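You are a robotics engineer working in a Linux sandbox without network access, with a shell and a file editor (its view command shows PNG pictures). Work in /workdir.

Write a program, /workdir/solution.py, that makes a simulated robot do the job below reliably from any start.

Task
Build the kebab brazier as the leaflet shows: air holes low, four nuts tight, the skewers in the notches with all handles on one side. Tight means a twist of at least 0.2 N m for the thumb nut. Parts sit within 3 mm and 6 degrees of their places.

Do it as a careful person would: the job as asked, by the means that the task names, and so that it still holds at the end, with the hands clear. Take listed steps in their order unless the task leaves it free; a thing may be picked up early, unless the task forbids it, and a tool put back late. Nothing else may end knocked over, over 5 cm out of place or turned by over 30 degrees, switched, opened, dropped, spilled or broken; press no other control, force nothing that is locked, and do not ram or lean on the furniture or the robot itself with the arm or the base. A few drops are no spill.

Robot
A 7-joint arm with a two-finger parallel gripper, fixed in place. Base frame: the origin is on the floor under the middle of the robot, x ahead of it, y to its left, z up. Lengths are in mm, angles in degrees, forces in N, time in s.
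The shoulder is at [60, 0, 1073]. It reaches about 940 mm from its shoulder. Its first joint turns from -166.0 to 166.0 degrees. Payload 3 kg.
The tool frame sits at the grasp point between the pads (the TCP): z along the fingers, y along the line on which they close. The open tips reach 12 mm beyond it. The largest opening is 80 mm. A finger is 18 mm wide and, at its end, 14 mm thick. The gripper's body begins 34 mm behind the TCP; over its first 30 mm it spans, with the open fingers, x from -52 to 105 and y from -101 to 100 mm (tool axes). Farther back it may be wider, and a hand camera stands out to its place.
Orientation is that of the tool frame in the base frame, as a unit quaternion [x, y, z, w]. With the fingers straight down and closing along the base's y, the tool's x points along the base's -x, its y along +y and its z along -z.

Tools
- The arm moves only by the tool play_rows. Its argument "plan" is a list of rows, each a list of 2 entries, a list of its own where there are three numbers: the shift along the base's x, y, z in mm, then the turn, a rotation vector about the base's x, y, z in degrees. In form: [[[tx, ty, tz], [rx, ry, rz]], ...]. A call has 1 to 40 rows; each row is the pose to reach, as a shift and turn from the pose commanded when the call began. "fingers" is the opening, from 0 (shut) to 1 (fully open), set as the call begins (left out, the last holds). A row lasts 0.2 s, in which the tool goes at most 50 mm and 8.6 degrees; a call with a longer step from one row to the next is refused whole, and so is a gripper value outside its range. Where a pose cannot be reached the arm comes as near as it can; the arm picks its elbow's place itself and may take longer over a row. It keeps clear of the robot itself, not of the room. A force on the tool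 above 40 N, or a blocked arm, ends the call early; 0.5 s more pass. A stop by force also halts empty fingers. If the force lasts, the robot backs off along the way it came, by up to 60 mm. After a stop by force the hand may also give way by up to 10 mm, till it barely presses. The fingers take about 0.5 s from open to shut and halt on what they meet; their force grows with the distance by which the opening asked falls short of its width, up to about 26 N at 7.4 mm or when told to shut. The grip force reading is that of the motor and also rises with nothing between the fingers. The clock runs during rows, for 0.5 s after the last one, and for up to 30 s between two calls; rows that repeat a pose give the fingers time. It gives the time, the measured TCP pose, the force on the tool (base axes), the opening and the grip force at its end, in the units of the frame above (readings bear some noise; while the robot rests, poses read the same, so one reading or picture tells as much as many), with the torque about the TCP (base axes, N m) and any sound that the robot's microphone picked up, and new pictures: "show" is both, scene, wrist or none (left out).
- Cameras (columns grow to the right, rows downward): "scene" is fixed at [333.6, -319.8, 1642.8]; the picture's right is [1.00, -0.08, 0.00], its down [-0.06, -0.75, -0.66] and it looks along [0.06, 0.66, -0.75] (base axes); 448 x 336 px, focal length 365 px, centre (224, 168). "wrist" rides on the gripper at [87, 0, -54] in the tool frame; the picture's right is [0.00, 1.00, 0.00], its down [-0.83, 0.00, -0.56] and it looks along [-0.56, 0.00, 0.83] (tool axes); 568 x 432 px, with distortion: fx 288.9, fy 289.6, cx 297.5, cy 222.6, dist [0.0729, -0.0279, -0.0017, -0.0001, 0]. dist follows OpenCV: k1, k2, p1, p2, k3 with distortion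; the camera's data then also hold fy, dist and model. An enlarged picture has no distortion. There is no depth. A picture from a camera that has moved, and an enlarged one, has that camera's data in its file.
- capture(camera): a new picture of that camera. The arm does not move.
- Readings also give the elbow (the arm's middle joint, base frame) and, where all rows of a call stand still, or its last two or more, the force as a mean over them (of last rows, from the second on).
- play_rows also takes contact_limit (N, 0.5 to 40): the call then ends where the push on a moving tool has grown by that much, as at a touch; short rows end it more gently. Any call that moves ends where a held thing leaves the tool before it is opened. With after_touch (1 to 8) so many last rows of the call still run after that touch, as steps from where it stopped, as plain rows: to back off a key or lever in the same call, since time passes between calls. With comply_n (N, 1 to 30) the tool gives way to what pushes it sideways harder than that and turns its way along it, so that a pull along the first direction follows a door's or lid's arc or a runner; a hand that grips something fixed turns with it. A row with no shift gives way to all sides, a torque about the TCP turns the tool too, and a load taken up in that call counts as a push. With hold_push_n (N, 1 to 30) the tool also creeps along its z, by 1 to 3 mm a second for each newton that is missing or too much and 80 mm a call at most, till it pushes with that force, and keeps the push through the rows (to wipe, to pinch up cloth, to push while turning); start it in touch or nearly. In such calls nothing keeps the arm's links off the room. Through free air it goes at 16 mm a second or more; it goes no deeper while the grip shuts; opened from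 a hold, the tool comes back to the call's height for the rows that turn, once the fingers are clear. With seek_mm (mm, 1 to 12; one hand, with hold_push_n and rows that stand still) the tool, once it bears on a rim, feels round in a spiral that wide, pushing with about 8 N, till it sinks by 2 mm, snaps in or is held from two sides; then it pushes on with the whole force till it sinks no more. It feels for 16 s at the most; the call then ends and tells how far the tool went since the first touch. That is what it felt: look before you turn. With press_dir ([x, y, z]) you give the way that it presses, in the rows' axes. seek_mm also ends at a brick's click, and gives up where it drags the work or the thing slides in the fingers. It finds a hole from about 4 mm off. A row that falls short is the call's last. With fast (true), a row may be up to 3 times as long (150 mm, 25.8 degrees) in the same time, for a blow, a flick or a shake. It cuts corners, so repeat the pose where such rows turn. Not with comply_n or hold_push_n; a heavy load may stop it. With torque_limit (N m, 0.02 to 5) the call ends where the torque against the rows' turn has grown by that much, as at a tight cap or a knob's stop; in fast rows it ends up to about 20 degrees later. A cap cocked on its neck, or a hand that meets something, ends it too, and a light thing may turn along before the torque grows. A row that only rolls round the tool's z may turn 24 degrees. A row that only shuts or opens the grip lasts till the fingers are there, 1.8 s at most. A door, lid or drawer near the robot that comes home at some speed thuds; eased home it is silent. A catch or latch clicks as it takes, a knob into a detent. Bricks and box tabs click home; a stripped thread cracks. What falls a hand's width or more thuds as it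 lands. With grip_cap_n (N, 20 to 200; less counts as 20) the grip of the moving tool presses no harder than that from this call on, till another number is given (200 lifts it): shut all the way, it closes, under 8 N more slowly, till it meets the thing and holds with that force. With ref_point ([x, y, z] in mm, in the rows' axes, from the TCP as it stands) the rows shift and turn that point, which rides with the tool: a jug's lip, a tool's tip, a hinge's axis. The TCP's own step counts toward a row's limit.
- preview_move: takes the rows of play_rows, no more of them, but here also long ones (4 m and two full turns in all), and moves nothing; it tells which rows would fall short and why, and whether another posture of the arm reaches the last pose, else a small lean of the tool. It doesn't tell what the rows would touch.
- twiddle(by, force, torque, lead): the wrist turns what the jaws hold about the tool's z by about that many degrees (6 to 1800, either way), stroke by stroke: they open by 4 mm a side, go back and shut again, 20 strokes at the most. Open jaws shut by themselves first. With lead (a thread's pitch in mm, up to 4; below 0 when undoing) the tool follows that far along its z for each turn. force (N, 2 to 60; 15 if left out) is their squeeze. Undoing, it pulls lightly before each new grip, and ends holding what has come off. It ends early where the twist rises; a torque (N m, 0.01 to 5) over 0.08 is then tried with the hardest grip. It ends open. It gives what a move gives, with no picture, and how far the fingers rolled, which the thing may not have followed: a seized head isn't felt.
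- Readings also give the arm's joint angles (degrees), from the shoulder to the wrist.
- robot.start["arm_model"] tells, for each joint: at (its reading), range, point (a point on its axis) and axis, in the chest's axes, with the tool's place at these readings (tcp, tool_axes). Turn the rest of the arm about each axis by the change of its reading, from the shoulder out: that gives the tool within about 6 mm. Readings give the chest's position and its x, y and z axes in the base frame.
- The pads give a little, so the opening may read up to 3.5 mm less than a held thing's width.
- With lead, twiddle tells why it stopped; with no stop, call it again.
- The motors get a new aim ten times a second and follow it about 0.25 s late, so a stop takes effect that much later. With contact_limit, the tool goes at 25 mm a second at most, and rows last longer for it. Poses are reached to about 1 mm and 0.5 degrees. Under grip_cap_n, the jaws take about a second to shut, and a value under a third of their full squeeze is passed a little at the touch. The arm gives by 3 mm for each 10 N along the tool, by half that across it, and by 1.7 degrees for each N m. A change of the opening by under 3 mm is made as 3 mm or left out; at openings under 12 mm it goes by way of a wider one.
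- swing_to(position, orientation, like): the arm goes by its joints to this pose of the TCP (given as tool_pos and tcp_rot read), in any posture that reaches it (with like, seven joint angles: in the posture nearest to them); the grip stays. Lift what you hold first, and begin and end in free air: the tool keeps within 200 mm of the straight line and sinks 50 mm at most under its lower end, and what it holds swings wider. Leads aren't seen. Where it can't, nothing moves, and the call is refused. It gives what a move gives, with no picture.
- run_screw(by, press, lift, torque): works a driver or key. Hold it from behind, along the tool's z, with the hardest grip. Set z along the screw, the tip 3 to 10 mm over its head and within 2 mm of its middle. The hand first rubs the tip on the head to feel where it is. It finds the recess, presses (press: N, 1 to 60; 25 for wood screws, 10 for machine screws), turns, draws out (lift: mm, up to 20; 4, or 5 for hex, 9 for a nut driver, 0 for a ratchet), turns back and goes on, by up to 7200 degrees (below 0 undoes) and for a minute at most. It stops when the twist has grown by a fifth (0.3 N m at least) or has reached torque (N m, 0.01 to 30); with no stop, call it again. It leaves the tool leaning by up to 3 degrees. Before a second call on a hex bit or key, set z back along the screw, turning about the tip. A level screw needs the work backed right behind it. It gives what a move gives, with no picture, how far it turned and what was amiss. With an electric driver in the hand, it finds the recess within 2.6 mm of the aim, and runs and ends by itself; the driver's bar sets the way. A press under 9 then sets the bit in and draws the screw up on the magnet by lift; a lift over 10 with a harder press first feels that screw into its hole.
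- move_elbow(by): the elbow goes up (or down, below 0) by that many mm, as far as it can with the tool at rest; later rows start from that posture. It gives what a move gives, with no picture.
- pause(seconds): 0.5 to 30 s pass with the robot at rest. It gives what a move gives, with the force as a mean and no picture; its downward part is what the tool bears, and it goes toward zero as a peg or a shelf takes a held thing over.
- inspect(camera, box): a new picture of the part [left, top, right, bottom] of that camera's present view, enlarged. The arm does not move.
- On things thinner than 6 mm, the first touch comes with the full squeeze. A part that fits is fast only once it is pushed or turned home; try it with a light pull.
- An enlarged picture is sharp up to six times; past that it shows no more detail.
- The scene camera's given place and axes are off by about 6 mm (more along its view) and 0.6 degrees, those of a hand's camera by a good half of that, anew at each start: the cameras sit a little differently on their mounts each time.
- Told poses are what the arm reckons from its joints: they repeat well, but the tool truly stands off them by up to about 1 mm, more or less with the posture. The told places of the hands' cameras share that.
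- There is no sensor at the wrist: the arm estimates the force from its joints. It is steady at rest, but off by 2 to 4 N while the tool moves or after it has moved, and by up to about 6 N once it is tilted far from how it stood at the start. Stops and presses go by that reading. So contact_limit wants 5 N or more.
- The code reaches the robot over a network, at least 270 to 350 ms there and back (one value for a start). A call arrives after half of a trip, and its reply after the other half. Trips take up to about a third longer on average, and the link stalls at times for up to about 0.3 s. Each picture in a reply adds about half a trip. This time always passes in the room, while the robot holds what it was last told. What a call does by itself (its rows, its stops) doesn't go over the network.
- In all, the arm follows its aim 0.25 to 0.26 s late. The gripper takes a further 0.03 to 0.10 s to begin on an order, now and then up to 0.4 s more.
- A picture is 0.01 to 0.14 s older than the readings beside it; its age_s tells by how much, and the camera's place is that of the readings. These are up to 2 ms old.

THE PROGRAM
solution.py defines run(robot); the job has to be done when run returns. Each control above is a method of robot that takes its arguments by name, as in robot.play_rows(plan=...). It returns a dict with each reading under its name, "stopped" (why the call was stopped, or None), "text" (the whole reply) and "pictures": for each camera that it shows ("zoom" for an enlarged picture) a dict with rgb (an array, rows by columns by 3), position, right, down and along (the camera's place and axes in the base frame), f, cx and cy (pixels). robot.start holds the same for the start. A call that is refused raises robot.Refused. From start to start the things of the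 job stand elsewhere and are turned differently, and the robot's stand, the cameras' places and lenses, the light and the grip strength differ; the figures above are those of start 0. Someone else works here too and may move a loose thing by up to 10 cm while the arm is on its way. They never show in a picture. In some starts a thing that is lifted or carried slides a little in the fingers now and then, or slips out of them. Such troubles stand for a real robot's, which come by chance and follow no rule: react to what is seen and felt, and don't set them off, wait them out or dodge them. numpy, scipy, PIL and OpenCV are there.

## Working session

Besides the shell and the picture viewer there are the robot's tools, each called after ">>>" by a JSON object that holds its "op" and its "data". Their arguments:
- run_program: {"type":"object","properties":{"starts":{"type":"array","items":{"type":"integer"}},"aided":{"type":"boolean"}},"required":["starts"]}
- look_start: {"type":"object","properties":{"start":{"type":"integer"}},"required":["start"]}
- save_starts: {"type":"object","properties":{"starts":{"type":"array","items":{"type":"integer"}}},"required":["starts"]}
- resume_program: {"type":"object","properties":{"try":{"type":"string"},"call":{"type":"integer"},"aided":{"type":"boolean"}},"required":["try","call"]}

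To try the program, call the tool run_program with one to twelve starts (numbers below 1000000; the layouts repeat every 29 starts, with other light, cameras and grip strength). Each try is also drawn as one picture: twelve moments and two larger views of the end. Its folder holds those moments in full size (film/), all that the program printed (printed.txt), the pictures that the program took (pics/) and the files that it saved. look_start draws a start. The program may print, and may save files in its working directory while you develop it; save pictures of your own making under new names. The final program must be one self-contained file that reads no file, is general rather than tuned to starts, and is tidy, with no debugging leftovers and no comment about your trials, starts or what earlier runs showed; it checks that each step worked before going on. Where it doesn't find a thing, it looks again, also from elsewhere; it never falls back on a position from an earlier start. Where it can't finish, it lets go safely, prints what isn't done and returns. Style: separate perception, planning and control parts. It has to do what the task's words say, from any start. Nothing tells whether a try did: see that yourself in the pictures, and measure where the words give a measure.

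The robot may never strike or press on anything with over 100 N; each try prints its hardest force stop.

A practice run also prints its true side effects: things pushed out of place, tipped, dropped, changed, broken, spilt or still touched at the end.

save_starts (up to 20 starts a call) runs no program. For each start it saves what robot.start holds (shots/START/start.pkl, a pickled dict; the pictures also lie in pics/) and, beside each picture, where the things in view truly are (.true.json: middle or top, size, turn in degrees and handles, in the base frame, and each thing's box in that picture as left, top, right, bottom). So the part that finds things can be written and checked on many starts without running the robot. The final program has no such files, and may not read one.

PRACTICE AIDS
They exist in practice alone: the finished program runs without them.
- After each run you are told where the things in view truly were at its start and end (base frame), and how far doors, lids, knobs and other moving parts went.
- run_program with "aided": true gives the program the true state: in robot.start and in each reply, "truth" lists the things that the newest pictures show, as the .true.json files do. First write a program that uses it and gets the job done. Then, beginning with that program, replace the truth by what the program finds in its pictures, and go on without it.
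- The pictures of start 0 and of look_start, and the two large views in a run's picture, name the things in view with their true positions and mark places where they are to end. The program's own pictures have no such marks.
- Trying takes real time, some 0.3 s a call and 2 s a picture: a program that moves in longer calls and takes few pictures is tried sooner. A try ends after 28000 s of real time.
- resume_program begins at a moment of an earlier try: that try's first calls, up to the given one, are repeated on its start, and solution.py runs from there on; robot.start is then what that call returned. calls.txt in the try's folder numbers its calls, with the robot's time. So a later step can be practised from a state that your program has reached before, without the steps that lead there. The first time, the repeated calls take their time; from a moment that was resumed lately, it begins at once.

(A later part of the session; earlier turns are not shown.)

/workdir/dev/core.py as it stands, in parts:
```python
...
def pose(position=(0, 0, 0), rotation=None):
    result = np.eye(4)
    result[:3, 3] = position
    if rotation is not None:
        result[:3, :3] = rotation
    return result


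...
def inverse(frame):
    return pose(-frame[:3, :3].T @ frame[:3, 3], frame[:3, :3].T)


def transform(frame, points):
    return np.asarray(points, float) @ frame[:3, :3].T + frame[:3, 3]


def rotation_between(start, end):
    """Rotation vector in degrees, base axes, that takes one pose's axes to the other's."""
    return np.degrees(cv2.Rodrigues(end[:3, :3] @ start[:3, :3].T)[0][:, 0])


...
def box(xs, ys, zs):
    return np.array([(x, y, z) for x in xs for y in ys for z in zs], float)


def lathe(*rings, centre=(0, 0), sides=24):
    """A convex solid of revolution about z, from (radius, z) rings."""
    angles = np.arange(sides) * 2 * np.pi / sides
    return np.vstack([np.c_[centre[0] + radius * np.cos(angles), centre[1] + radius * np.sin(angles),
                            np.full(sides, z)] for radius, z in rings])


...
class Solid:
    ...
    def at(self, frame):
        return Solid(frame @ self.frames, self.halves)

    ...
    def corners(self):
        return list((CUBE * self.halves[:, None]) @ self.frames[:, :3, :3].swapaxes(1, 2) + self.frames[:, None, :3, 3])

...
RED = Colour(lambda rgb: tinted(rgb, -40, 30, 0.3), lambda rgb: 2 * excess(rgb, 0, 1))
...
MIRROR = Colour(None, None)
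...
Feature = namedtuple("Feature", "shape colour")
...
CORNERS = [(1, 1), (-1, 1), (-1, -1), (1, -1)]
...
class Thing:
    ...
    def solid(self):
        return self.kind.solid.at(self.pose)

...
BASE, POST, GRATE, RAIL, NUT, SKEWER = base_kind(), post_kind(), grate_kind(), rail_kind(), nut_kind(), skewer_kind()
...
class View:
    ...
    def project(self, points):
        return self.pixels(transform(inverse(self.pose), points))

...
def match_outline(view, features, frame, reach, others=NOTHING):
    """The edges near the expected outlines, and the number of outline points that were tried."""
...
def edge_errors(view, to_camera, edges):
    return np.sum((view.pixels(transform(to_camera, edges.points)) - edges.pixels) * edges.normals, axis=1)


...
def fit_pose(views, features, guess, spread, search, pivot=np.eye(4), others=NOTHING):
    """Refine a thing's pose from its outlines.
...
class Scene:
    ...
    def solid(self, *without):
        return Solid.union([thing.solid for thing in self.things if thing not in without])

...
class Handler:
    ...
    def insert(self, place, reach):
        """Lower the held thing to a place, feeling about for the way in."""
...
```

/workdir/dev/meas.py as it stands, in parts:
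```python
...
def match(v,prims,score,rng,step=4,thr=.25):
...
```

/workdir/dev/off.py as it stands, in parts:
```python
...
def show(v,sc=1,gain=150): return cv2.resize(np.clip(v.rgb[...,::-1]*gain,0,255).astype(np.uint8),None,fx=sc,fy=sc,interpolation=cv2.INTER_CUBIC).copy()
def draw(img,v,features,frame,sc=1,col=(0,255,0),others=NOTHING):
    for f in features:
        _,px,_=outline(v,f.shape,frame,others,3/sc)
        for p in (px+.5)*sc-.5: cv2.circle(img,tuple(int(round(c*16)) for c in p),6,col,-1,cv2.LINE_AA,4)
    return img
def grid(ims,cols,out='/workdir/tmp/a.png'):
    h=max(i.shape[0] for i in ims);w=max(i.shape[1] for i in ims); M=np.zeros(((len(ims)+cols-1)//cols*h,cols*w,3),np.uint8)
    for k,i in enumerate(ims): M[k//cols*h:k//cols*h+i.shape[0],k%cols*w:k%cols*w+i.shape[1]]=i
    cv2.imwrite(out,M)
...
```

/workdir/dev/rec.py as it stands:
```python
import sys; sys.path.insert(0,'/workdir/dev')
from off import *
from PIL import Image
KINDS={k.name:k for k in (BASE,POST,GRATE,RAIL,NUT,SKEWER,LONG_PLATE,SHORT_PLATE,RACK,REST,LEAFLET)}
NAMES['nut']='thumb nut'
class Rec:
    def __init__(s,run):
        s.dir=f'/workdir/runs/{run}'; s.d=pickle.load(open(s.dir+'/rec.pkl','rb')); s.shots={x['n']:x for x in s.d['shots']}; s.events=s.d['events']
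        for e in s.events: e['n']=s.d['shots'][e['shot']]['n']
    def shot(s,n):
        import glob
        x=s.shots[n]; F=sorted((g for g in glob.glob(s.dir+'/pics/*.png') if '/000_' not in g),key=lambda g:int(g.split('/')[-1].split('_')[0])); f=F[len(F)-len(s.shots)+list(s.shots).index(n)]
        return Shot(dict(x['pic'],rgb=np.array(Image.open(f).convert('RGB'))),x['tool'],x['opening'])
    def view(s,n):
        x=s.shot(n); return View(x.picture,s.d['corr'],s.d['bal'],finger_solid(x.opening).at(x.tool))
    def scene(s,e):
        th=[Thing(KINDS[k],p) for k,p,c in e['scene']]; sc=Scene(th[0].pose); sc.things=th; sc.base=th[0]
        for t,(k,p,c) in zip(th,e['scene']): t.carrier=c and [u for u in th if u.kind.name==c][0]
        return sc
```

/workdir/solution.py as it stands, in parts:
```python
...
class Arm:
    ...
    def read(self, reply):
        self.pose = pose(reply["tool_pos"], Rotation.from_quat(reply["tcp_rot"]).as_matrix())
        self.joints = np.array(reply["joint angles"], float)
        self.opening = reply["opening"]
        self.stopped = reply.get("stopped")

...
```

View /workdir/tmp/a.png

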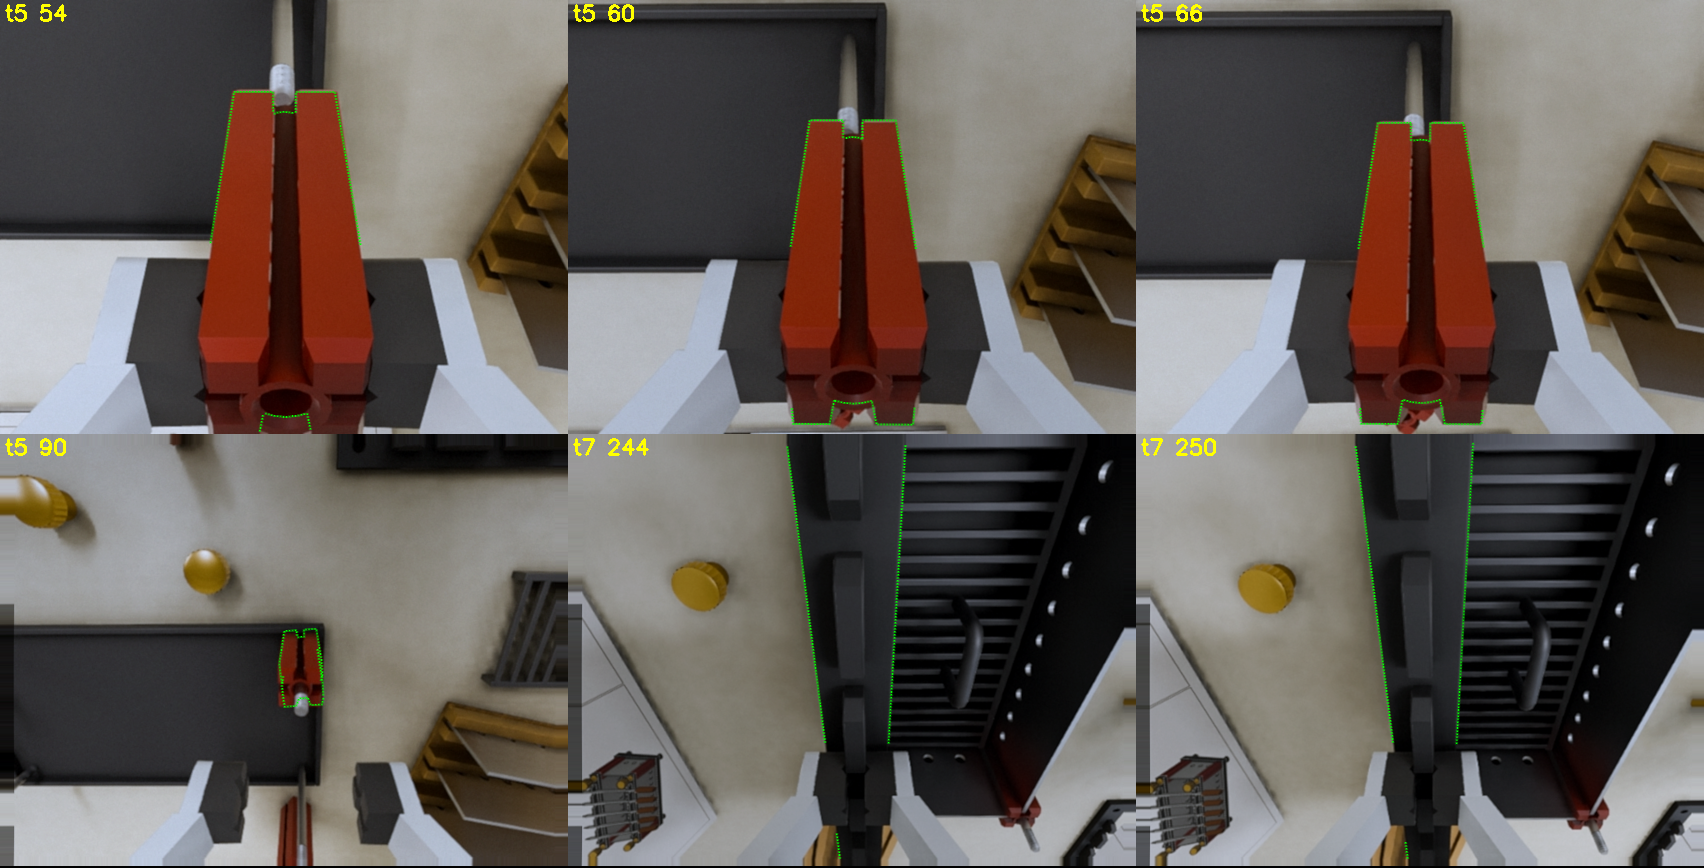

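```bash
cd /workdir; ls runs/017_start3; for s in 0 1 2 3 4 5 6 7; do echo == $s; grep -i "slid\|drop\|left" runs/017_start$s/out.txt | cut -c1-200 | head -8; done; head -12 runs/017_start3/out.txt | cut -c1-200
```

```text
calls.txt
film
film.png
log.pkl
out.txt
pics
printed.txt
solution.py
== 0
== 1
== 2
== 3
stopped in row 5: the held thing left the tool; the commanded pose is now the measured one
notchedrail6 [('shut', 5.8, [1.0, -0.0, 18.0], 0, None), ('up', 0.0, [2.0, -11.0, 105.0], 0, 'stopped in row 5: the held thing left the tool; the commanded pose is now the measured one')]
stopped in row 6: the held thing left the tool; the commanded pose is now the measured one
shortplate8 [('shut', 2.2, [0.0, -0.0, 26.0], 0, None), ('up', 0.0, [-1.0, -11.0, 172.0], 90, 'stopped in row 6: the held thing left the tool; the commanded pose is now the measured one')]
stopped in row 6: the held thing left the tool; the commanded pose is now the measured one
notchedrail9 [('shut', 5.8, [-1.0, -0.0, 11.0], 0, None), ('up', 0.0, [-1.0, -44.0, 132.0], 126, 'stopped in row 6: the held thing left the tool; the commanded pose is now the measured one')]
== 4
== 5
== 6
== 7
cornerpost0 [('shut', 21.8, [0.0, 0.0, 25.0], 1, None), ('up', 21.8, [0.0, -0.0, 25.0], 1, None), ('far', 21.8, [1.0, 0.0, 25.0], 0, None), ('back', 21.8, [0.0, 0.0, 25.0], 0, None), ('low', 21.8, [0.
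cornerpost1 [('shut', 21.8, [0.0, -0.0, 25.0], 0, None), ('up', 21.8, [-0.0, -0.0, 25.0], 0, None), ('far', 21.8, [0.0, -0.0, 24.0], 0, None), ('back', 21.8, [0.0, 0.0, 25.0], 0, None), ('low', 21.8, 
cornerpost2 [('shut', 21.8, [0.0, -0.0, 25.0], 0, None), ('up', 21.8, [1.0, -0.0, 24.0], 0, None), ('far', 21.8, [0.0, -1.0, 24.0], 0, None), ('back', 21.8, [1.0, -1.0, 25.0], 0, None), ('low', 21.8, 
cornerpost3 [('shut', 21.8, [0.0, -0.0, 25.0], 0, None), ('up', 21.8, [-1.0, 0.0, 26.0], 0, None), ('far', 21.8, [-0.0, -0.0, 25.0], 0, None), ('back', 21.8, [-0.0, -0.0, 25.0], 0, None), ('low', 21.8
longplate4 [('shut', 2.6, [-28.0, -0.0, 26.0], 0, None), ('up', 2.6, [-27.0, 0.0, 26.0], 0, None), ('far', 2.6, [-28.0, -0.0, 27.0], 0, None), ('back', 2.6, [-28.0, -0.0, 27.0], 0, None), ('low', 2.6,
LOST  33.2, -53.2]
elbow: [88.0, 187.9, 1338.1]
joints allow a turn about the tool's z of: [190.0, -190.0]
chest position: [-0.3, -0.1, 1072.9]
chest axes: [[1.0, 0.0, 0.0], [0.0, 1.0, 0.0001], [0.0, -0.0001, 1.0]]
stopped in row 5: the held thing left the tool; the commanded pose is now the measured one
notchedrail6 [('shut', 5.8, [1.0, -0.0, 18.0], 0, None), ('up', 0.0, [2.0, -11.0, 105.0], 0, 'stopped in row 5: the held thing left the tool; the commanded pose is now the measured one')]grep: runs/017_start0/out.txt: No such file or directory
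grep: runs/017_start4/out.txt: No such file or directory
grep: runs/017_start6/out.txt: No such file or directory
```

```bash
cd /workdir; python3 - <<'E'
import glob,re
for s in range(8):
    for f in (f'runs/017_start{s}/out.txt',f'runs/017_start{s}/printed.txt'):
        try: L=open(f).read().split('\n')
        except: continue
        for l in L:
            m=re.match(r"(\w+) (\[\('shut.*)",l)
            if not m: continue
            try: d=eval(m.group(2))
            except: continue
            d=[x for x in d if x[2] is not None]
            import numpy as np
            P=np.array([x[2] for x in d]); T=np.array([x[3] or 0 for x in d])
            if np.ptp(P,axis=0).max()>2 or np.ptp(T)>1: print(s,m.group(1),' '.join('%s:%s/%s'%(x[0],','.join('%d'%v for v in x[2]),x[3]) for x in d))
E
sed -n '/def run/,$p' runs/017_start3/solution.py | head -60 | cut -c1-220
```

```text
1 shortskewer12 shut:-30,58,3/9 up:-70,0,4/0 far:-71,0,4/1 back:-70,0,4/1 low:-70,-1,4/1
1 shortskewer15 shut:5,-65,23/2 up:-71,0,5/0 far:-71,-1,5/1 back:-71,0,4/0 low:-72,0,4/0
3 notchedrail6 shut:1,0,18/0 up:2,-11,105/0
3 shortplate8 shut:0,0,26/0 up:-1,-11,172/90
3 notchedrail9 shut:-1,0,11/0 up:-1,-44,132/126
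3 shortskewer15 shut:-14,-63,23/2 up:-70,0,6/1 far:-70,0,4/1 back:-70,0,6/1 low:-70,0,5/1
7 longplate4 shut:-27,0,26/0 up:-27,1,26/0 far:-27,1,26/0 back:-25,0,29/2 low:-26,0,29/2
7 coalgrate10 shut:0,0,22/0 up:0,0,22/0 far:1,0,22/0 back:-7,-4,197/0
def run(robot):
    a=Arm(robot); k=a.kinematics; T=robot.start['truth']
    def shot(name):
        rep=robot.capture(camera='wrist'); pic=rep['pictures']['wrist']
        L.append(dict(name=name,pic=pic,tool=a.pose.copy(),opening=a.opening,q=a.joints,truth=rep.get('truth'))); return rep['truth']
    def grasp(t):
        n=t['name']; z=t['foot_top_z'][0]
        O=level_pose(*t['centre'][:2],z,t['yaw'])
        G,sym,w={'corner post':(downward((0,0,56),0),90,40),'long plate':(downward((27,0,56),0),180,20),'short plate':(downward((0,0,56),0),180,20),'coal grate':(downward((0,0,48),0),180,28),'notched rail':(downward((0,0
        if G is None:
            if t['tilt']>0: return None,0
            c=[level_pose(*t['centre'],t['yaw']+90)@downward((-70,0,5),f) for f in(180,0)]
        else: c=[O@turn(z=f)@G for f in range(0,360,sym)]
        c=[g for g in c if k.solve(g) is not None and k.solve(shift(z=960-g[2,3])@g) is not None]
        return (min(c,key=lambda t:abs(wrap(yaw_of(t)-k.azimuth(t[:3,3])-180))) if c else None),w
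    def near(TT,t):
        c=[q for q in TT if q['name']==t['name']]
        return min(c,key=lambda q:np.linalg.norm(np.array(q['centre'])-t['centre'])) if c else None
    az=np.mean([k.azimuth(np.array(t['centre'])) for t in T if t['name'] in('coal grate',)])-24
    for i,t in enumerate(T):
        if t['name'] not in('corner post','long plate','short plate','coal grate','notched rail','short skewer'): continue
        name=t['name'].replace(' ','')+str(i)
        ok=False
        for rep in range(2):
            g,w=grasp(t)
            if g is None: break
            a.swing(shift(z=960-g[2,3])@g); a.set_opening(w); ok=True
            for h in (960-g[2,3],110,60,25):
                a.slide(shift(z=h)@g); q=near(shot(name+'_h%d'%h),t)
                if q is None or np.linalg.norm(np.array(q['centre'])-t['centre'])>3:
                    P(name,'moved, seen at h',h,t['centre'],t['yaw'],q and (q['centre'],q['yaw'])); ok=False; a.slide(shift(z=960-g[2,3])@g); t=q or t; break
            if ok: break
        if not ok: continue
        a.slide(g,60); a.set_opening(0); o=a.opening; rel=[]
        def note(m):
            q=near(shot(name+'_'+m),dict(name=t['name'],centre=a.pose[:3,3]))
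            rel.append((m,a.opening,q and transform(inverse(a.pose),q['centre']).round().tolist(),q and q['tilt'],a.stopped)); return a.stopped or a.opening<o-1
        top=shift(z=960-g[2,3])@g
        lost=note('shut')
        if not lost: a.slide(top); lost=note('up')
        if not lost: a.swing(downward(k.shoulder+heading(az)*550-[0,0,100],az+180)); lost=note('far')
        if not lost: a.swing(top); lost=note('back')
        if not lost: a.slide(shift(z=25)@g); lost=note('low')
        if not lost: a.slide(shift(z=-2)@g,25,contact_limit=6)
        else: P('LOST',a.text[-300:])
        P(name,rel); a.set_opening(w); h=a.aim.copy(); h[2,3]=960; a.slide(h)
        if lost: P(near(shot(name+'_lost'),t))
    pickle.dump(dict(L=L,start=dict(robot.start)),open('log.pkl','wb'))
```

```bash
cd /workdir; cat > tmp/h1.py <<'E'
import sys; sys.path.insert(0,'/workdir/dev')
from rec import *
import glob
def first_held(kind,runs):
    out=[]
    for run in runs:
        R=Rec(run); fresh=False; ih=None
        for e in R.events:
            if e['kind']!=kind: continue
            if e['what']=='standing': ih=None; continue
            if e['what']!='held': continue
            tool=R.shots[e['n']]['tool']
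            if ih is None: ih=inverse(tool)@e['guess']; fresh=True
            v=R.view(e['n'])
            if fresh and (abs(v.focal[0]-289)>15 or kind in('rail','coal grate')): out.append((run,e['n'],v,tool,ih,R.shots[e['n']]['truth'])); fresh=False
    return out
RUNS=[r.split('/')[-1] for r in sorted(glob.glob('/workdir/runs/02[35]_start*'))]
if __name__=='__main__':
    D=first_held('post',RUNS); print(len(D)); ims=[]
    for run,n,v,tool,ih,tr in D[::9]:
        print(run,n,v.focal,v.project(np.vstack(POST.solid.at(tool@ih).corners()))[:,1].round())
        ims.append(draw(show(v,1,260),v,POST.features,tool@ih))
    grid(ims[:6],3)
E
python3 tmp/h1.py
```

```text
56
023_start0 54 [556.8 556.8] [157. 366. 156. 365.  81. 258.  81. 257.]
023_start10 74 [541. 541.] [182. 401. 182. 401. 111. 300. 111. 301.]
023_start5 95 [656.8 656.8] [187. 482. 187. 481.  95. 350.  95. 349.]
025_start0 114 [554.9 554.9] [156. 366. 155. 365.  80. 258.  80. 257.]
025_start15 54 [573.2 573.2] [162. 362. 162. 363.  84. 246.  84. 246.]
025_start3 74 [486.9 486.9] [129. 381. 129. 381.  74. 348.  74. 348.]
025_start7 95 [493.8 493.8] [126. 375. 126. 376.  71. 342.  72. 343.]
```

View /workdir/tmp/a.png

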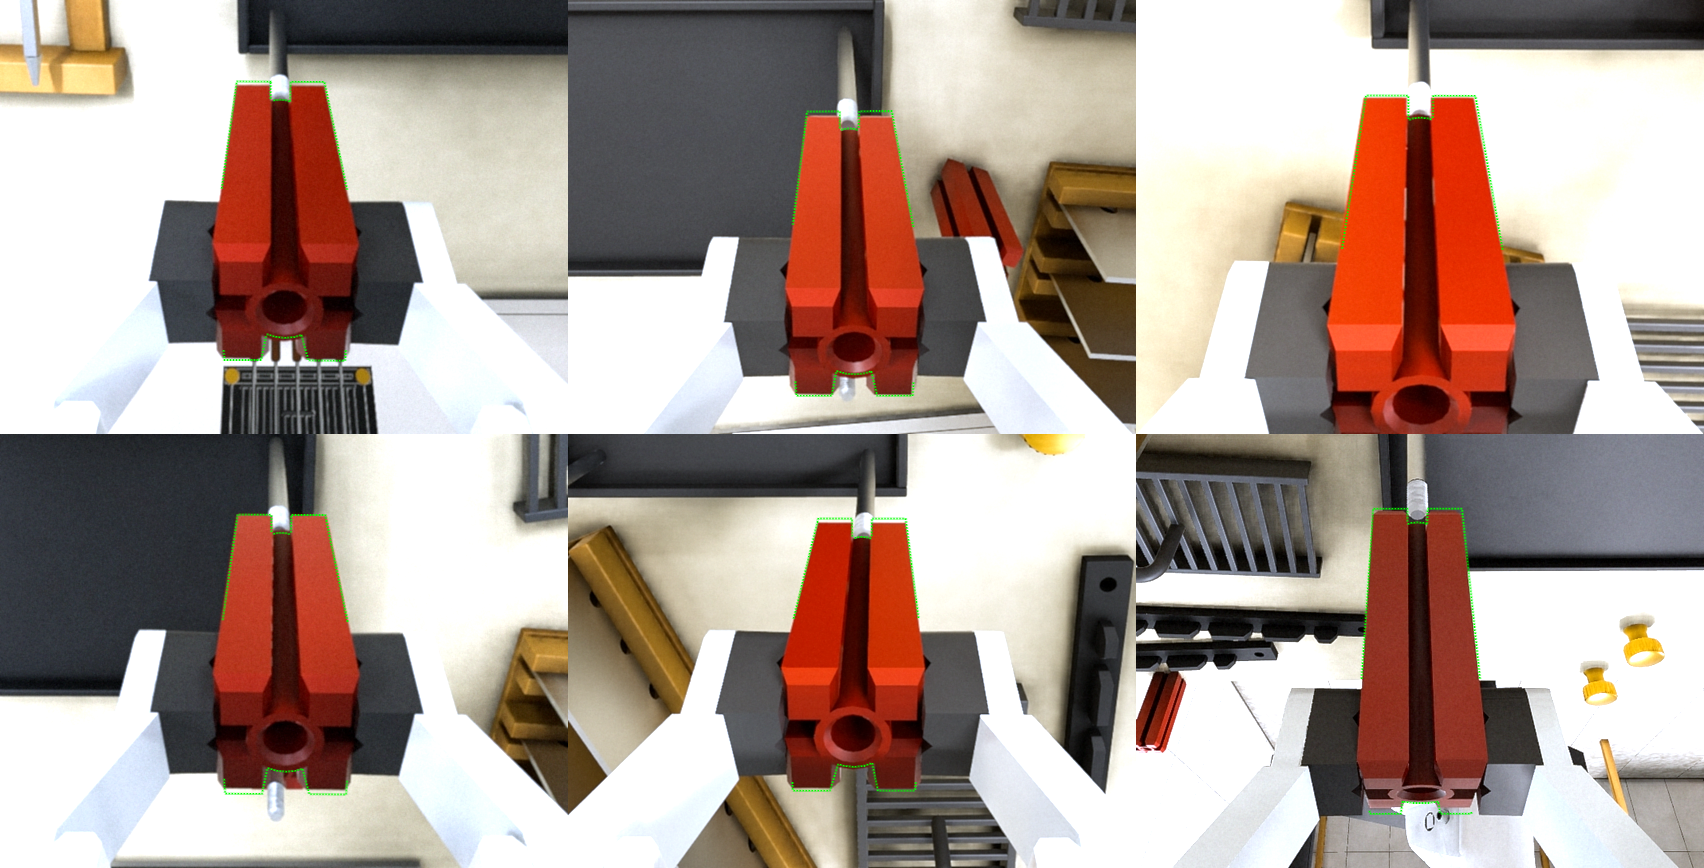

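```bash
cd /workdir; cat > tmp/h2.py <<'E'
from h1 import *
def six(a,b):
    d=inverse(a)@b; return np.r_[d[:3,3],rotation_between(np.eye(4),d)]
D=first_held('post',RUNS)[::2]
def feats(p):
    w,c,i0,i1,ch,hub=p
    block=np.vstack([box((2.5,w),(2.5,w),(c,ch)),box((2.5+c,w-c),(2.5+c,w-c),[0]),box((i0,i1),(i0,i1),[62])])
    return [Feature([block*(x,y,1) for x,y in CORNERS]+[lathe((hub,0),(hub,61))],RED),Feature([box((i0,i1),(i0,i1),[62])*(x,y,1) for x,y in CORNERS],MIRROR)]
def run(p,verbose=False):
    tot=n=0; S=[]
    for r,k,v,tool,ih,tr in D:
        F=feats(p); f=fit_pose([v],F,tool@ih,(.5,.2,.5,.1,.8,.2),2,inverse(ih))
        ed,t=match_outline(v,F,f.pose,4); er=edge_errors(v,inverse(v.pose)@f.pose,ed); tot+=np.log1p(er**2).sum(); n+=len(er)
        S.append(np.r_[six(tool,f.pose@inverse(ih)),transform(inverse(tool@ih),f.pose[:3,3])[0],f.support])
    S=np.array(S)
    if verbose: print('mean',S.mean(0),'\nsd  ',S.std(0),'\nmax ',np.abs(S).max(0))
    return tot/n+0.05*(S[:,4].mean()**2+S[:,2].mean()**2)
p=np.array([11,1,3.8,9.7,53,6.]); best=run(p,True); print(best)
for step in (1,.5):
  for i,s in list(enumerate((.1,.5,.3,.3,2,.2)))*2:
    for sg in(1,-1):
        q=p.copy(); q[i]+=sg*s*step; c=run(q)
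        if c<best: best,p=c,q; break
print(p,best); run(p,True)
grid([draw(show(v,1,260),v,feats(p),fit_pose([v],feats(p),tool@ih,(.5,.2,.5,.1,.8,.2),2,inverse(ih)).pose) for r,k,v,tool,ih,tr in D[::9][:3]],3)
E
cd tmp; time python3 h2.py
```

```text
mean [-0.01 -0.02  0.51 -0.01 -0.57  0.01 -0.49  0.73] 
sd   [0.48 0.11 0.37 0.05 0.46 0.08 0.55 0.07] 
max  [1.03 0.29 1.27 0.13 1.6  0.19 1.61 0.85]
0.6136990515295393
[10.95  2.5   3.5   9.7  59.    5.7 ] 0.3020049008532341
mean [ 0.3  -0.04  0.39 -0.04 -0.09  0.02  0.26  0.84] 
sd   [0.44 0.11 0.25 0.1  0.38 0.1  0.4  0.07] 
max  [1.22 0.3  1.03 0.21 1.76 0.26 1.04 0.98]
real	0m23.355s
user	0m23.592s
sys	0m0.163s
```

View /workdir/tmp/a.png

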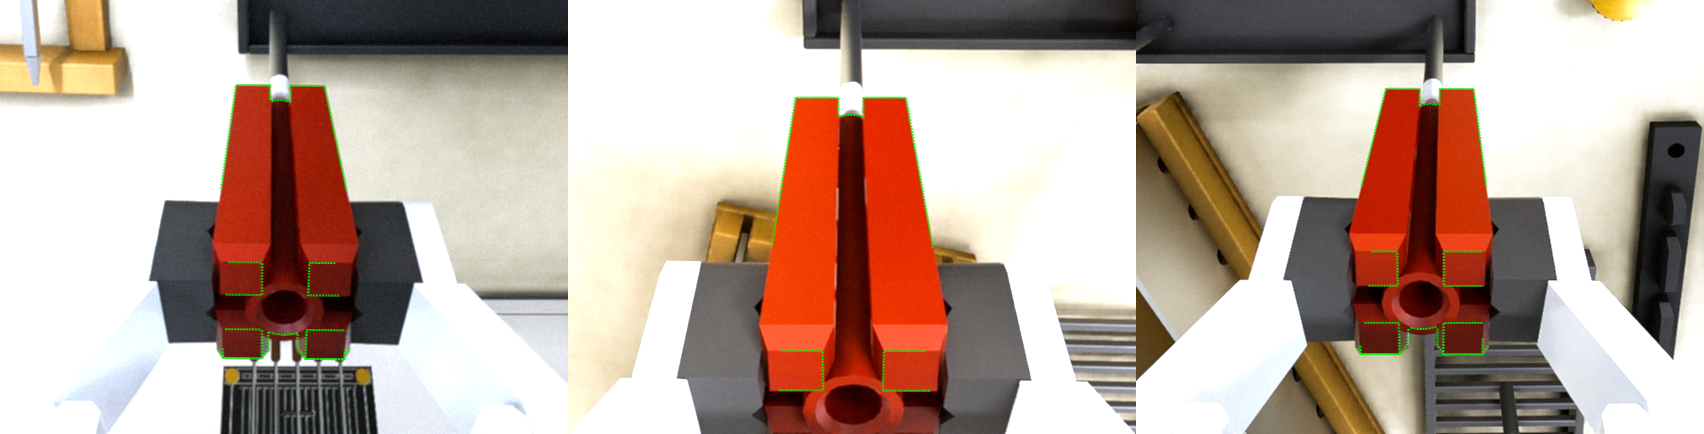

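```bash
cd /workdir; ls; ls src dev; wc -l src/*.py; cat src/00_head.py src/10_geometry.py src/15_colours.py src/20_parts.py
```

```text
dev
pics
runs
shots
solution.py
src
start0
tmp
dev:
build.py
core.py
core_old.py
ed.py
lib0.py
meas.py
meas2.py
off.py
par.sh
rec.py
tail_e1.py
tail_e2.py
tail_e3.py
tail_e4.py
tail_e5.py
tail_e6.py
tail_e7.py
tail_k.py
tail_log.py
tail_notight.py
tail_resume.py
tail_s.py
tail_survey.py
tail_x.py

src:
00_head.py
10_geometry.py
15_colours.py
20_parts.py
30_camera.py
35_search.py
40_calibration.py
45_scene.py
47_tracking.py
50_kinematics.py
55_grips.py
60_planner.py
70_arm.py
75_survey.py
80_handler.py
90_builder.py
   19 src/00_head.py
  176 src/10_geometry.py
   60 src/15_colours.py
  161 src/20_parts.py
  212 src/30_camera.py
   85 src/35_search.py
   74 src/40_calibration.py
  168 src/45_scene.py
   26 src/47_tracking.py
   83 src/50_kinematics.py
   44 src/55_grips.py
  269 src/60_planner.py
  106 src/70_arm.py
   71 src/75_survey.py
  202 src/80_handler.py
   60 src/90_builder.py
 1816 total
"""Builds the kebab brazier of the leaflet. Lengths are in mm, angles in degrees, forces in N."""

from collections import namedtuple
from copy import copy
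from itertools import product

import cv2
import numpy as np
from scipy.ndimage import gaussian_filter1d, minimum_filter1d
from scipy.spatial import cKDTree
from scipy.spatial.transform import Rotation


class Setback(Exception):
    """Something did not work out; place is where things may no longer be as they were."""

    def __init__(self, reason, place=None):
        super().__init__(reason)
        self.place = place
# ----------------------------------------------------------------------------
# Geometry: poses are 4 x 4 matrices, shapes are lists of convex vertex sets
# ----------------------------------------------------------------------------

UP = np.array([0.0, 0.0, 1.0])
CUBE = np.array(list(product((-1.0, 1.0), repeat=3)))


def pose(position=(0, 0, 0), rotation=None):
    result = np.eye(4)
    result[:3, 3] = position
    if rotation is not None:
        result[:3, :3] = rotation
    return result


def shift(x=0.0, y=0.0, z=0.0):
    return pose((x, y, z))


def turn(x=0.0, y=0.0, z=0.0):
    """The pose of a rotation vector in degrees."""
    return pose(rotation=cv2.Rodrigues(np.radians([x, y, z]))[0])


def level_pose(x, y, z, yaw):
    return shift(x, y, z) @ turn(z=yaw)


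def nudge(step):
    """The pose of a six-vector: shift in mm, then rotation vector in degrees."""
    return shift(*step[:3]) @ turn(*step[3:6])


def inverse(frame):
    return pose(-frame[:3, :3].T @ frame[:3, 3], frame[:3, :3].T)


def transform(frame, points):
    return np.asarray(points, float) @ frame[:3, :3].T + frame[:3, 3]


def rotation_between(start, end):
    """Rotation vector in degrees, base axes, that takes one pose's axes to the other's."""
    return np.degrees(cv2.Rodrigues(end[:3, :3] @ start[:3, :3].T)[0][:, 0])


def distance(first, second):
    return float(np.linalg.norm(first[:3, 3] - second[:3, 3]))


def angle(first, second):
    return float(np.linalg.norm(rotation_between(first, second)))


def blend(start, end, share):
    rotation = turn(*(rotation_between(start, end) * share))[:3, :3] @ start[:3, :3]
    return pose(start[:3, 3] + (end[:3, 3] - start[:3, 3]) * share, rotation)


def bearing(vector):
    return float(np.degrees(np.arctan2(vector[1], vector[0])))


def yaw_of(frame):
    return bearing(frame[:3, 0])


def tilt_of(frame):
    return float(np.degrees(np.arccos(np.clip(frame[2, 2], -1, 1))))


def heading(degrees):
    return np.array([np.cos(np.radians(degrees)), np.sin(np.radians(degrees)), 0.0])


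def wrap(degrees, period=360.0):
    return (degrees + period / 2) % period - period / 2


def unit(vector):
    return vector / (np.linalg.norm(vector, axis=-1, keepdims=True) + 1e-12)


def downward(position, yaw, pitch=0.0, roll=0.0):
    """Tool pose with the fingers down and the camera toward yaw; pitch raises the camera."""
    return level_pose(*position, yaw) @ turn(x=180) @ turn(x=roll) @ turn(y=pitch)


def box(xs, ys, zs):
    return np.array([(x, y, z) for x in xs for y in ys for z in zs], float)


def lathe(*rings, centre=(0, 0), sides=24):
    """A convex solid of revolution about z, from (radius, z) rings."""
    angles = np.arange(sides) * 2 * np.pi / sides
    return np.vstack([np.c_[centre[0] + radius * np.cos(angles), centre[1] + radius * np.sin(angles),
                            np.full(sides, z)] for radius, z in rings])


def placed(frame, shape):
    return [transform(frame, piece) for piece in shape]


def both(value):
    return (-value, value)


def spaced(low, high, step):
    return np.linspace(low, high, int(np.ceil(abs(high - low) / step - 1e-6)) + 1)


class Solid:
    """A union of boxes, for telling what touches and what hides a point."""

    def __init__(self, frames, halves):
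        self.frames = np.reshape(frames, (-1, 4, 4))
        self.halves = np.reshape(halves, (-1, 3))

    @classmethod
    def of(cls, *extents):
        extents = np.array(extents, float)
        return cls([pose(extent.mean(1)) for extent in extents], np.ptp(extents, axis=2) / 2)

    @classmethod
    def union(cls, solids):
        solids = [cls([], []), *solids]
        return cls(np.vstack([solid.frames for solid in solids]), np.vstack([solid.halves for solid in solids]))

    def __add__(self, other):
        return Solid.union([self, other])

    def at(self, frame):
        return Solid(frame @ self.frames, self.halves)

    def grown(self, margin):
        return Solid(self.frames, np.maximum(self.halves + margin, 0))

    def local(self, points):
        return (np.reshape(points, (1, -1, 3)) - self.frames[:, None, :3, 3]) @ self.frames[:, :3, :3]

    def corners(self):
        return list((CUBE * self.halves[:, None]) @ self.frames[:, :3, :3].swapaxes(1, 2) + self.frames[:, None, :3, 3])

    def skin(self, step):
        """Points all over the surface."""
        points = []
        for frame, half in zip(self.frames, self.halves):
            lines = [spaced(-size, size, step) for size in half]
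            for axis in range(3):
                points.append(transform(frame, box(*lines[:axis], both(half[axis]), *lines[axis + 1:])))
        return np.unique(np.round(np.vstack(points), 2), axis=0)

    def gap(self, columns):
        """The least distance to any of the points (3 x n); below 0 if one lies inside."""
        axes = self.frames[:, :3, :3].swapaxes(1, 2)
        beyond = np.abs(axes @ columns - axes @ self.frames[:, :3, 3:]) - self.halves[:, :, None]
        depth = beyond.max(1).min(initial=np.inf)
        return float(depth if depth <= 0 else np.sqrt((np.maximum(beyond, 0) ** 2).sum(1).min(initial=np.inf)))

    def contains(self, points):
        return np.any(np.all(np.abs(self.local(points)) <= self.halves[:, None], axis=2), axis=0)

    def hides(self, eye, points, margin=0.0):
        start = self.local(eye)
        way = self.local(points) - start + 1e-9
        reach = (self.halves[:, None] + margin) / np.abs(way)
        enter, leave = (-start / way - reach).max(2), (-start / way + reach).min(2)
        return np.any((enter < leave) & (enter < 1) & (leave > 0), axis=0)


NOTHING = Solid.union([])


def lowest(solid):
    return np.vstack(solid.corners())[:, 2].min()
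# ----------------------------------------------------------------------------
# Colours, in pictures that are balanced to make the table a neutral 1
# ----------------------------------------------------------------------------

Colour = namedtuple("Colour", "likeness contrast")


def ramp(value, none, full):
    return np.clip((value - none) / (full - none), 0, 1)


def excess(rgb, first, second):
    return (rgb[..., first] - rgb[..., second]) / (rgb[..., first] + rgb[..., second] + 0.08)


def tinted(rgb, lowest, highest, strength):
    """Likeness to a warm colour whose hue (0 red, 90 yellow) lies in a range."""
    reddish, yellowish = excess(rgb, 0, 1), excess(rgb, 1, 2)
    hue = np.degrees(np.arctan2(yellowish, reddish))
    return (ramp(np.hypot(reddish, yellowish), 0.6 * strength, strength)
            * ramp(hue, lowest - 4, lowest + 4) * ramp(hue, highest + 4, highest - 4))


def logarithm(rgb):
    return np.log(np.maximum(rgb, 0) + 0.05)


def darkness(rgb):
    return -logarithm(rgb.mean(-1)) / 1.4


def gleam(rgb):
    """Likeness to a thin line that is colder and lighter than both its sides."""
    return ramp(cv2.morphologyEx(excess(rgb, 2, 0) - 0.3 * darkness(rgb), cv2.MORPH_TOPHAT, np.ones((9, 9))), 0.03, 0.15)


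def glinting(measure):
    """A measure with the pale highlights in it filled in."""
    disc = cv2.getStructuringElement(cv2.MORPH_ELLIPSE, (15, 15))

    def filled(rgb):
        plain = measure(rgb).astype(np.float32)
        return plain + ramp(rgb.mean(-1), 0.9, 1.1) * (cv2.morphologyEx(plain, cv2.MORPH_CLOSE, disc) - plain)

    return filled


BLACK = Colour(lambda rgb: ramp(rgb.mean(-1), 0.62, 0.45) * ramp(excess(rgb, 0, 2), 0.15, 0.05), darkness)
IRON = Colour(BLACK.likeness, lambda rgb: 3 * excess(rgb, 2, 0) + 0.3 * darkness(rgb))
SHEEN = Colour(None, lambda rgb: -2 * darkness(rgb))
INK = Colour(lambda rgb: ramp(rgb.mean(-1), 0.75, 0.5), darkness)
RED = Colour(lambda rgb: tinted(rgb, -40, 30, 0.3), lambda rgb: 2 * excess(rgb, 0, 1))
BROWN = Colour(lambda rgb: tinted(rgb, 33, 60, 0.2), lambda rgb: 2.5 * excess(rgb, 0, 1) + 0.5 * darkness(rgb))
WOOD = Colour(lambda rgb: tinted(rgb, 50, 82, 0.22), lambda rgb: 1.8 * excess(rgb, 0, 2) + 0.3 * darkness(rgb))
BRASS = Colour(glinting(lambda rgb: tinted(rgb, 72, 100, 0.2)),
               glinting(lambda rgb: 0.7 * np.tanh(4 * excess(rgb, 1, 2))))
STEEL = Colour(lambda rgb: ramp(excess(rgb, 2, 0), 0.02, 0.06) * ramp(rgb.mean(-1), 0.3, 0.45),
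               lambda rgb: 2.5 * excess(rgb, 2, 0))
GLEAM = Colour(gleam, STEEL.contrast)
MIRROR = Colour(None, None)
# ----------------------------------------------------------------------------
# The things of the job. Each has its origin under its middle and x along its length.
# ----------------------------------------------------------------------------

Feature = namedtuple("Feature", "shape colour")
Patch = namedtuple("Patch", "solid colour")
CORNERS = [(1, 1), (-1, 1), (-1, -1), (1, -1)]
ROD_X, ROD_Y, ROD_TOP = 115.0, 55.0, 100.0
FLOOR = 18.0
WALL = 62.0
NOTCH_PITCH = 38.0
SLOT_PITCH = 42.0
NUT_TRAVEL = 6.8


class Kind:
    """What one kind of thing takes up, and what shows of it: features over the table, details over the base."""

    def __init__(self, name, solid, features, patches, folds=2, stances=(np.eye(4),), details=None):
        self.name = name
        self.solid = solid
        self.features = features
        self.details = details or features
        self.patches = patches
        self.folds = folds
        self.stances = list(stances)
        corners = np.vstack(solid.corners())
        self.middle = (corners.min(0) + corners.max(0)) / 2
        self.size = np.ptp(corners, axis=0)
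        self.skin = solid.skin(10.0 if self.size.max() > 300 else 5.0)

    def twins(self, frame):
        """The poses in which the thing looks the same."""
        return [frame @ turn(z=360 * index / self.folds) for index in range(self.folds)]


class Thing:
    """One thing; its carrier is the base or the rack, if it sits in one of them."""

    def __init__(self, kind, frame, carrier=None):
        self.kind = kind
        self.pose = self.home = frame
        self.carrier = carrier

    @property
    def centre(self):
        return transform(self.pose, self.kind.middle)

    @property
    def solid(self):
        return self.kind.solid.at(self.pose)

    @property
    def skin(self):
        return transform(self.pose, self.kind.skin)


def base_kind():
    tray = Solid.of((both(130.6), both(71), (13.7, 23.5)))
    rods = Solid.of(*[((ROD_X * x - 3, ROD_X * x + 3), (ROD_Y * y - 3, ROD_Y * y + 3), (FLOOR, ROD_TOP))
                      for x, y in CORNERS])
    return Kind("base", tray + rods, [Feature(tray.corners(), BLACK)], [Patch(tray, BLACK)])


def post_kind():
    block = np.vstack([box((2.5, 11), (2.5, 11), (0, 53)), box((3.8, 9.7), (3.8, 9.7), [WALL])])
    shape = [block * (x, y, 1) for x, y in CORNERS] + [lathe((6, 0), (6, 61))]
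    solid = Solid.of((both(11), both(11), (0, WALL)))
    return Kind("post", solid, [Feature(shape, RED)], [Patch(solid, RED)], folds=4)


def plate_kind(name, length):
    solid = Solid.of((both(length / 2), both(1.25), (0, 60)))
    edge = box(both(length / 2), both(1.25), (59.9, 60))
    sheet = np.vstack([box(both(length / 2), both(1.25), (5, 60)), box(both(length / 2 - 2.5), both(1.25), [0])])
    return Kind(name, solid, [Feature([edge], STEEL), Feature([sheet], MIRROR)], [Patch(solid, STEEL)],
                details=[Feature([edge], MIRROR), Feature([sheet], MIRROR)])


def grate_kind():
    bars = Solid.of((both(100), both(42), (0, 12)))
    handle = Solid.of((both(34), both(4), (12, 51)))
    tops = [box((x - 2, x + 2), both(37.5), [12]) for x in range(-84, 85, 12)]
    return Kind("grate", bars + handle, [Feature(bars.corners(), IRON)], [Patch(bars, BLACK)],
                details=[Feature(tops, SHEEN), Feature(bars.corners(), MIRROR)])


def rail_kind():
    bar = Solid.of((both(127), both(11), (0, 6)))
    ends = np.r_[-102.5, NOTCH_PITCH * np.arange(-2, 3), 102.5]
    teeth = [np.vstack([box((left + 3.5, right - 3.5), both(3), (6, 13)), box((left + 7.5, right - 7.5), both(3), [18])])
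             for left, right in zip(ends, ends[1:])]
    return Kind("rail", bar + Solid.of((both(99), both(3), (6, 18))), [Feature(bar.corners() + teeth, BLACK)],
                [Patch(bar, BLACK)], details=[Feature(bar.corners(), MIRROR), Feature(teeth, SHEEN)])


def nut_kind():
    shape = [lathe((13.3, 14.5), (13.3, 24), (11.2, 26)), lathe((7, 0), (7, 15)), lathe((9, 0), (9, 5))]
    head = Solid.of((both(13.5), both(8), (14.5, 26)), (both(8), both(13.5), (14.5, 26)))
    return Kind("nut", head + Solid.of((both(8), both(8), (0, 14.5))), [Feature(shape, BRASS)],
                [Patch(head, BRASS)], folds=24)


def skewer_kind():
    """Unlike the others, a skewer has its origin on its axis. The point is at +x."""
    handle = Solid.of(((-120, -56), both(8), both(8)))
    blade = Solid.of(((-56, 120), both(2.5), both(2.5)))
    grip = transform(turn(y=90), lathe((6, -120), (8, -113.5), (8, -60.5), (7, -56)))
    steel = np.vstack([box((-56, 108), both(2.5), both(2.5)), [(120, 0, 0)]])
    stances = [shift(-90, 0, height) @ turn(y=dip) @ shift(90) for height, dip in ((9, 1.9), (24.5, 0), (13, -12))]
    return Kind("skewer", handle + blade, [Feature([grip], BROWN), Feature([steel], MIRROR)],
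                [Patch(handle, BROWN)], 1, stances)


def rack_kind():
    bars = Solid.of(*[(both(114), (SLOT_PITCH * slot + side * 2.1, SLOT_PITCH * slot + side * 12)[::side], (0, 22))
                      for slot in (-1, 0, 1) for side in (-1, 1)])
    whole = Solid.of((both(114), both(54), (0, 22)))
    middle_plate = Solid.of((both(108), both(1.5), (64, 65)))
    return Kind("rack", bars + Solid.of((both(114), both(54), (0, 5))), [Feature(whole.corners(), WOOD)],
                [Patch(whole, WOOD), Patch(middle_plate, GLEAM)])


def rest_kind():
    bars = Solid.of(*[(both(104), (55 * side - 7, 55 * side + 7), (0, 22)) for side in (-1, 1)],
                    *[((86 * side - 7, 86 * side + 7), both(48), (0, 10)) for side in (-1, 1)])
    return Kind("skewer rest", bars, [Feature(bars.corners(), WOOD)], [Patch(bars, WOOD)])


def leaflet_kind():
    lean = turn(x=60)
    sheet = Solid.of((both(214), (0, 305), (-4, 0))).at(lean)
    figures = Solid.of(((65, 140), (33, 75), (0, 0)), ((-147, -57), (25, 80), (0, 0))).at(lean)
    face = transform(lean, box(both(214), (0, 305), [0]))
    return Kind("leaflet", sheet, [Feature([face], MIRROR)], [Patch(figures, INK)], folds=1)


BASE, POST, GRATE, RAIL, NUT, SKEWER = base_kind(), post_kind(), grate_kind(), rail_kind(), nut_kind(), skewer_kind()
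LONG_PLATE, SHORT_PLATE = plate_kind("long plate", 216), plate_kind("short plate", 96)
PLATES = (LONG_PLATE, SHORT_PLATE)
RACK, REST, LEAFLET = rack_kind(), rest_kind(), leaflet_kind()
RACK_LOAD = [(LONG_PLATE, shift(0, 0, 5)), (LONG_PLATE, shift(0, SLOT_PITCH, 5)),
             (SHORT_PLATE, shift(-64, -SLOT_PITCH, 5)), (SHORT_PLATE, shift(64, -SLOT_PITCH, 5))]


def pad_solid(opening):
    return Solid.of(*[(both(9), (side * opening / 2, side * (opening / 2 + 9.1))[::side], (-4.7, 10.05))
                      for side in (-1, 1)])


def finger_solid(opening):
    half = opening / 2
    return Solid.of(*[extent for side in (-1, 1) for extent in (
        (both(9), (side * half, side * (half + 14))[::side], (-5, 12)),
        (both(9), (side * (half + 5), side * (half + 21))[::side], (-15, -5)),
        (both(10), (side * (half + 5), side * (half + 26))[::side], (-34, -15)))])


HAND_BODY = Solid.of((both(24), both(101), (-50, -34)), (both(32), both(101), (-105, -50)),
                     ((-52, -30), both(16), (-72, -35)), ((72, 110), both(16), (-80, -46)),
                     ((30, 80), both(10), (-95, -60)), (both(55), both(55), (-260, -105)))
```

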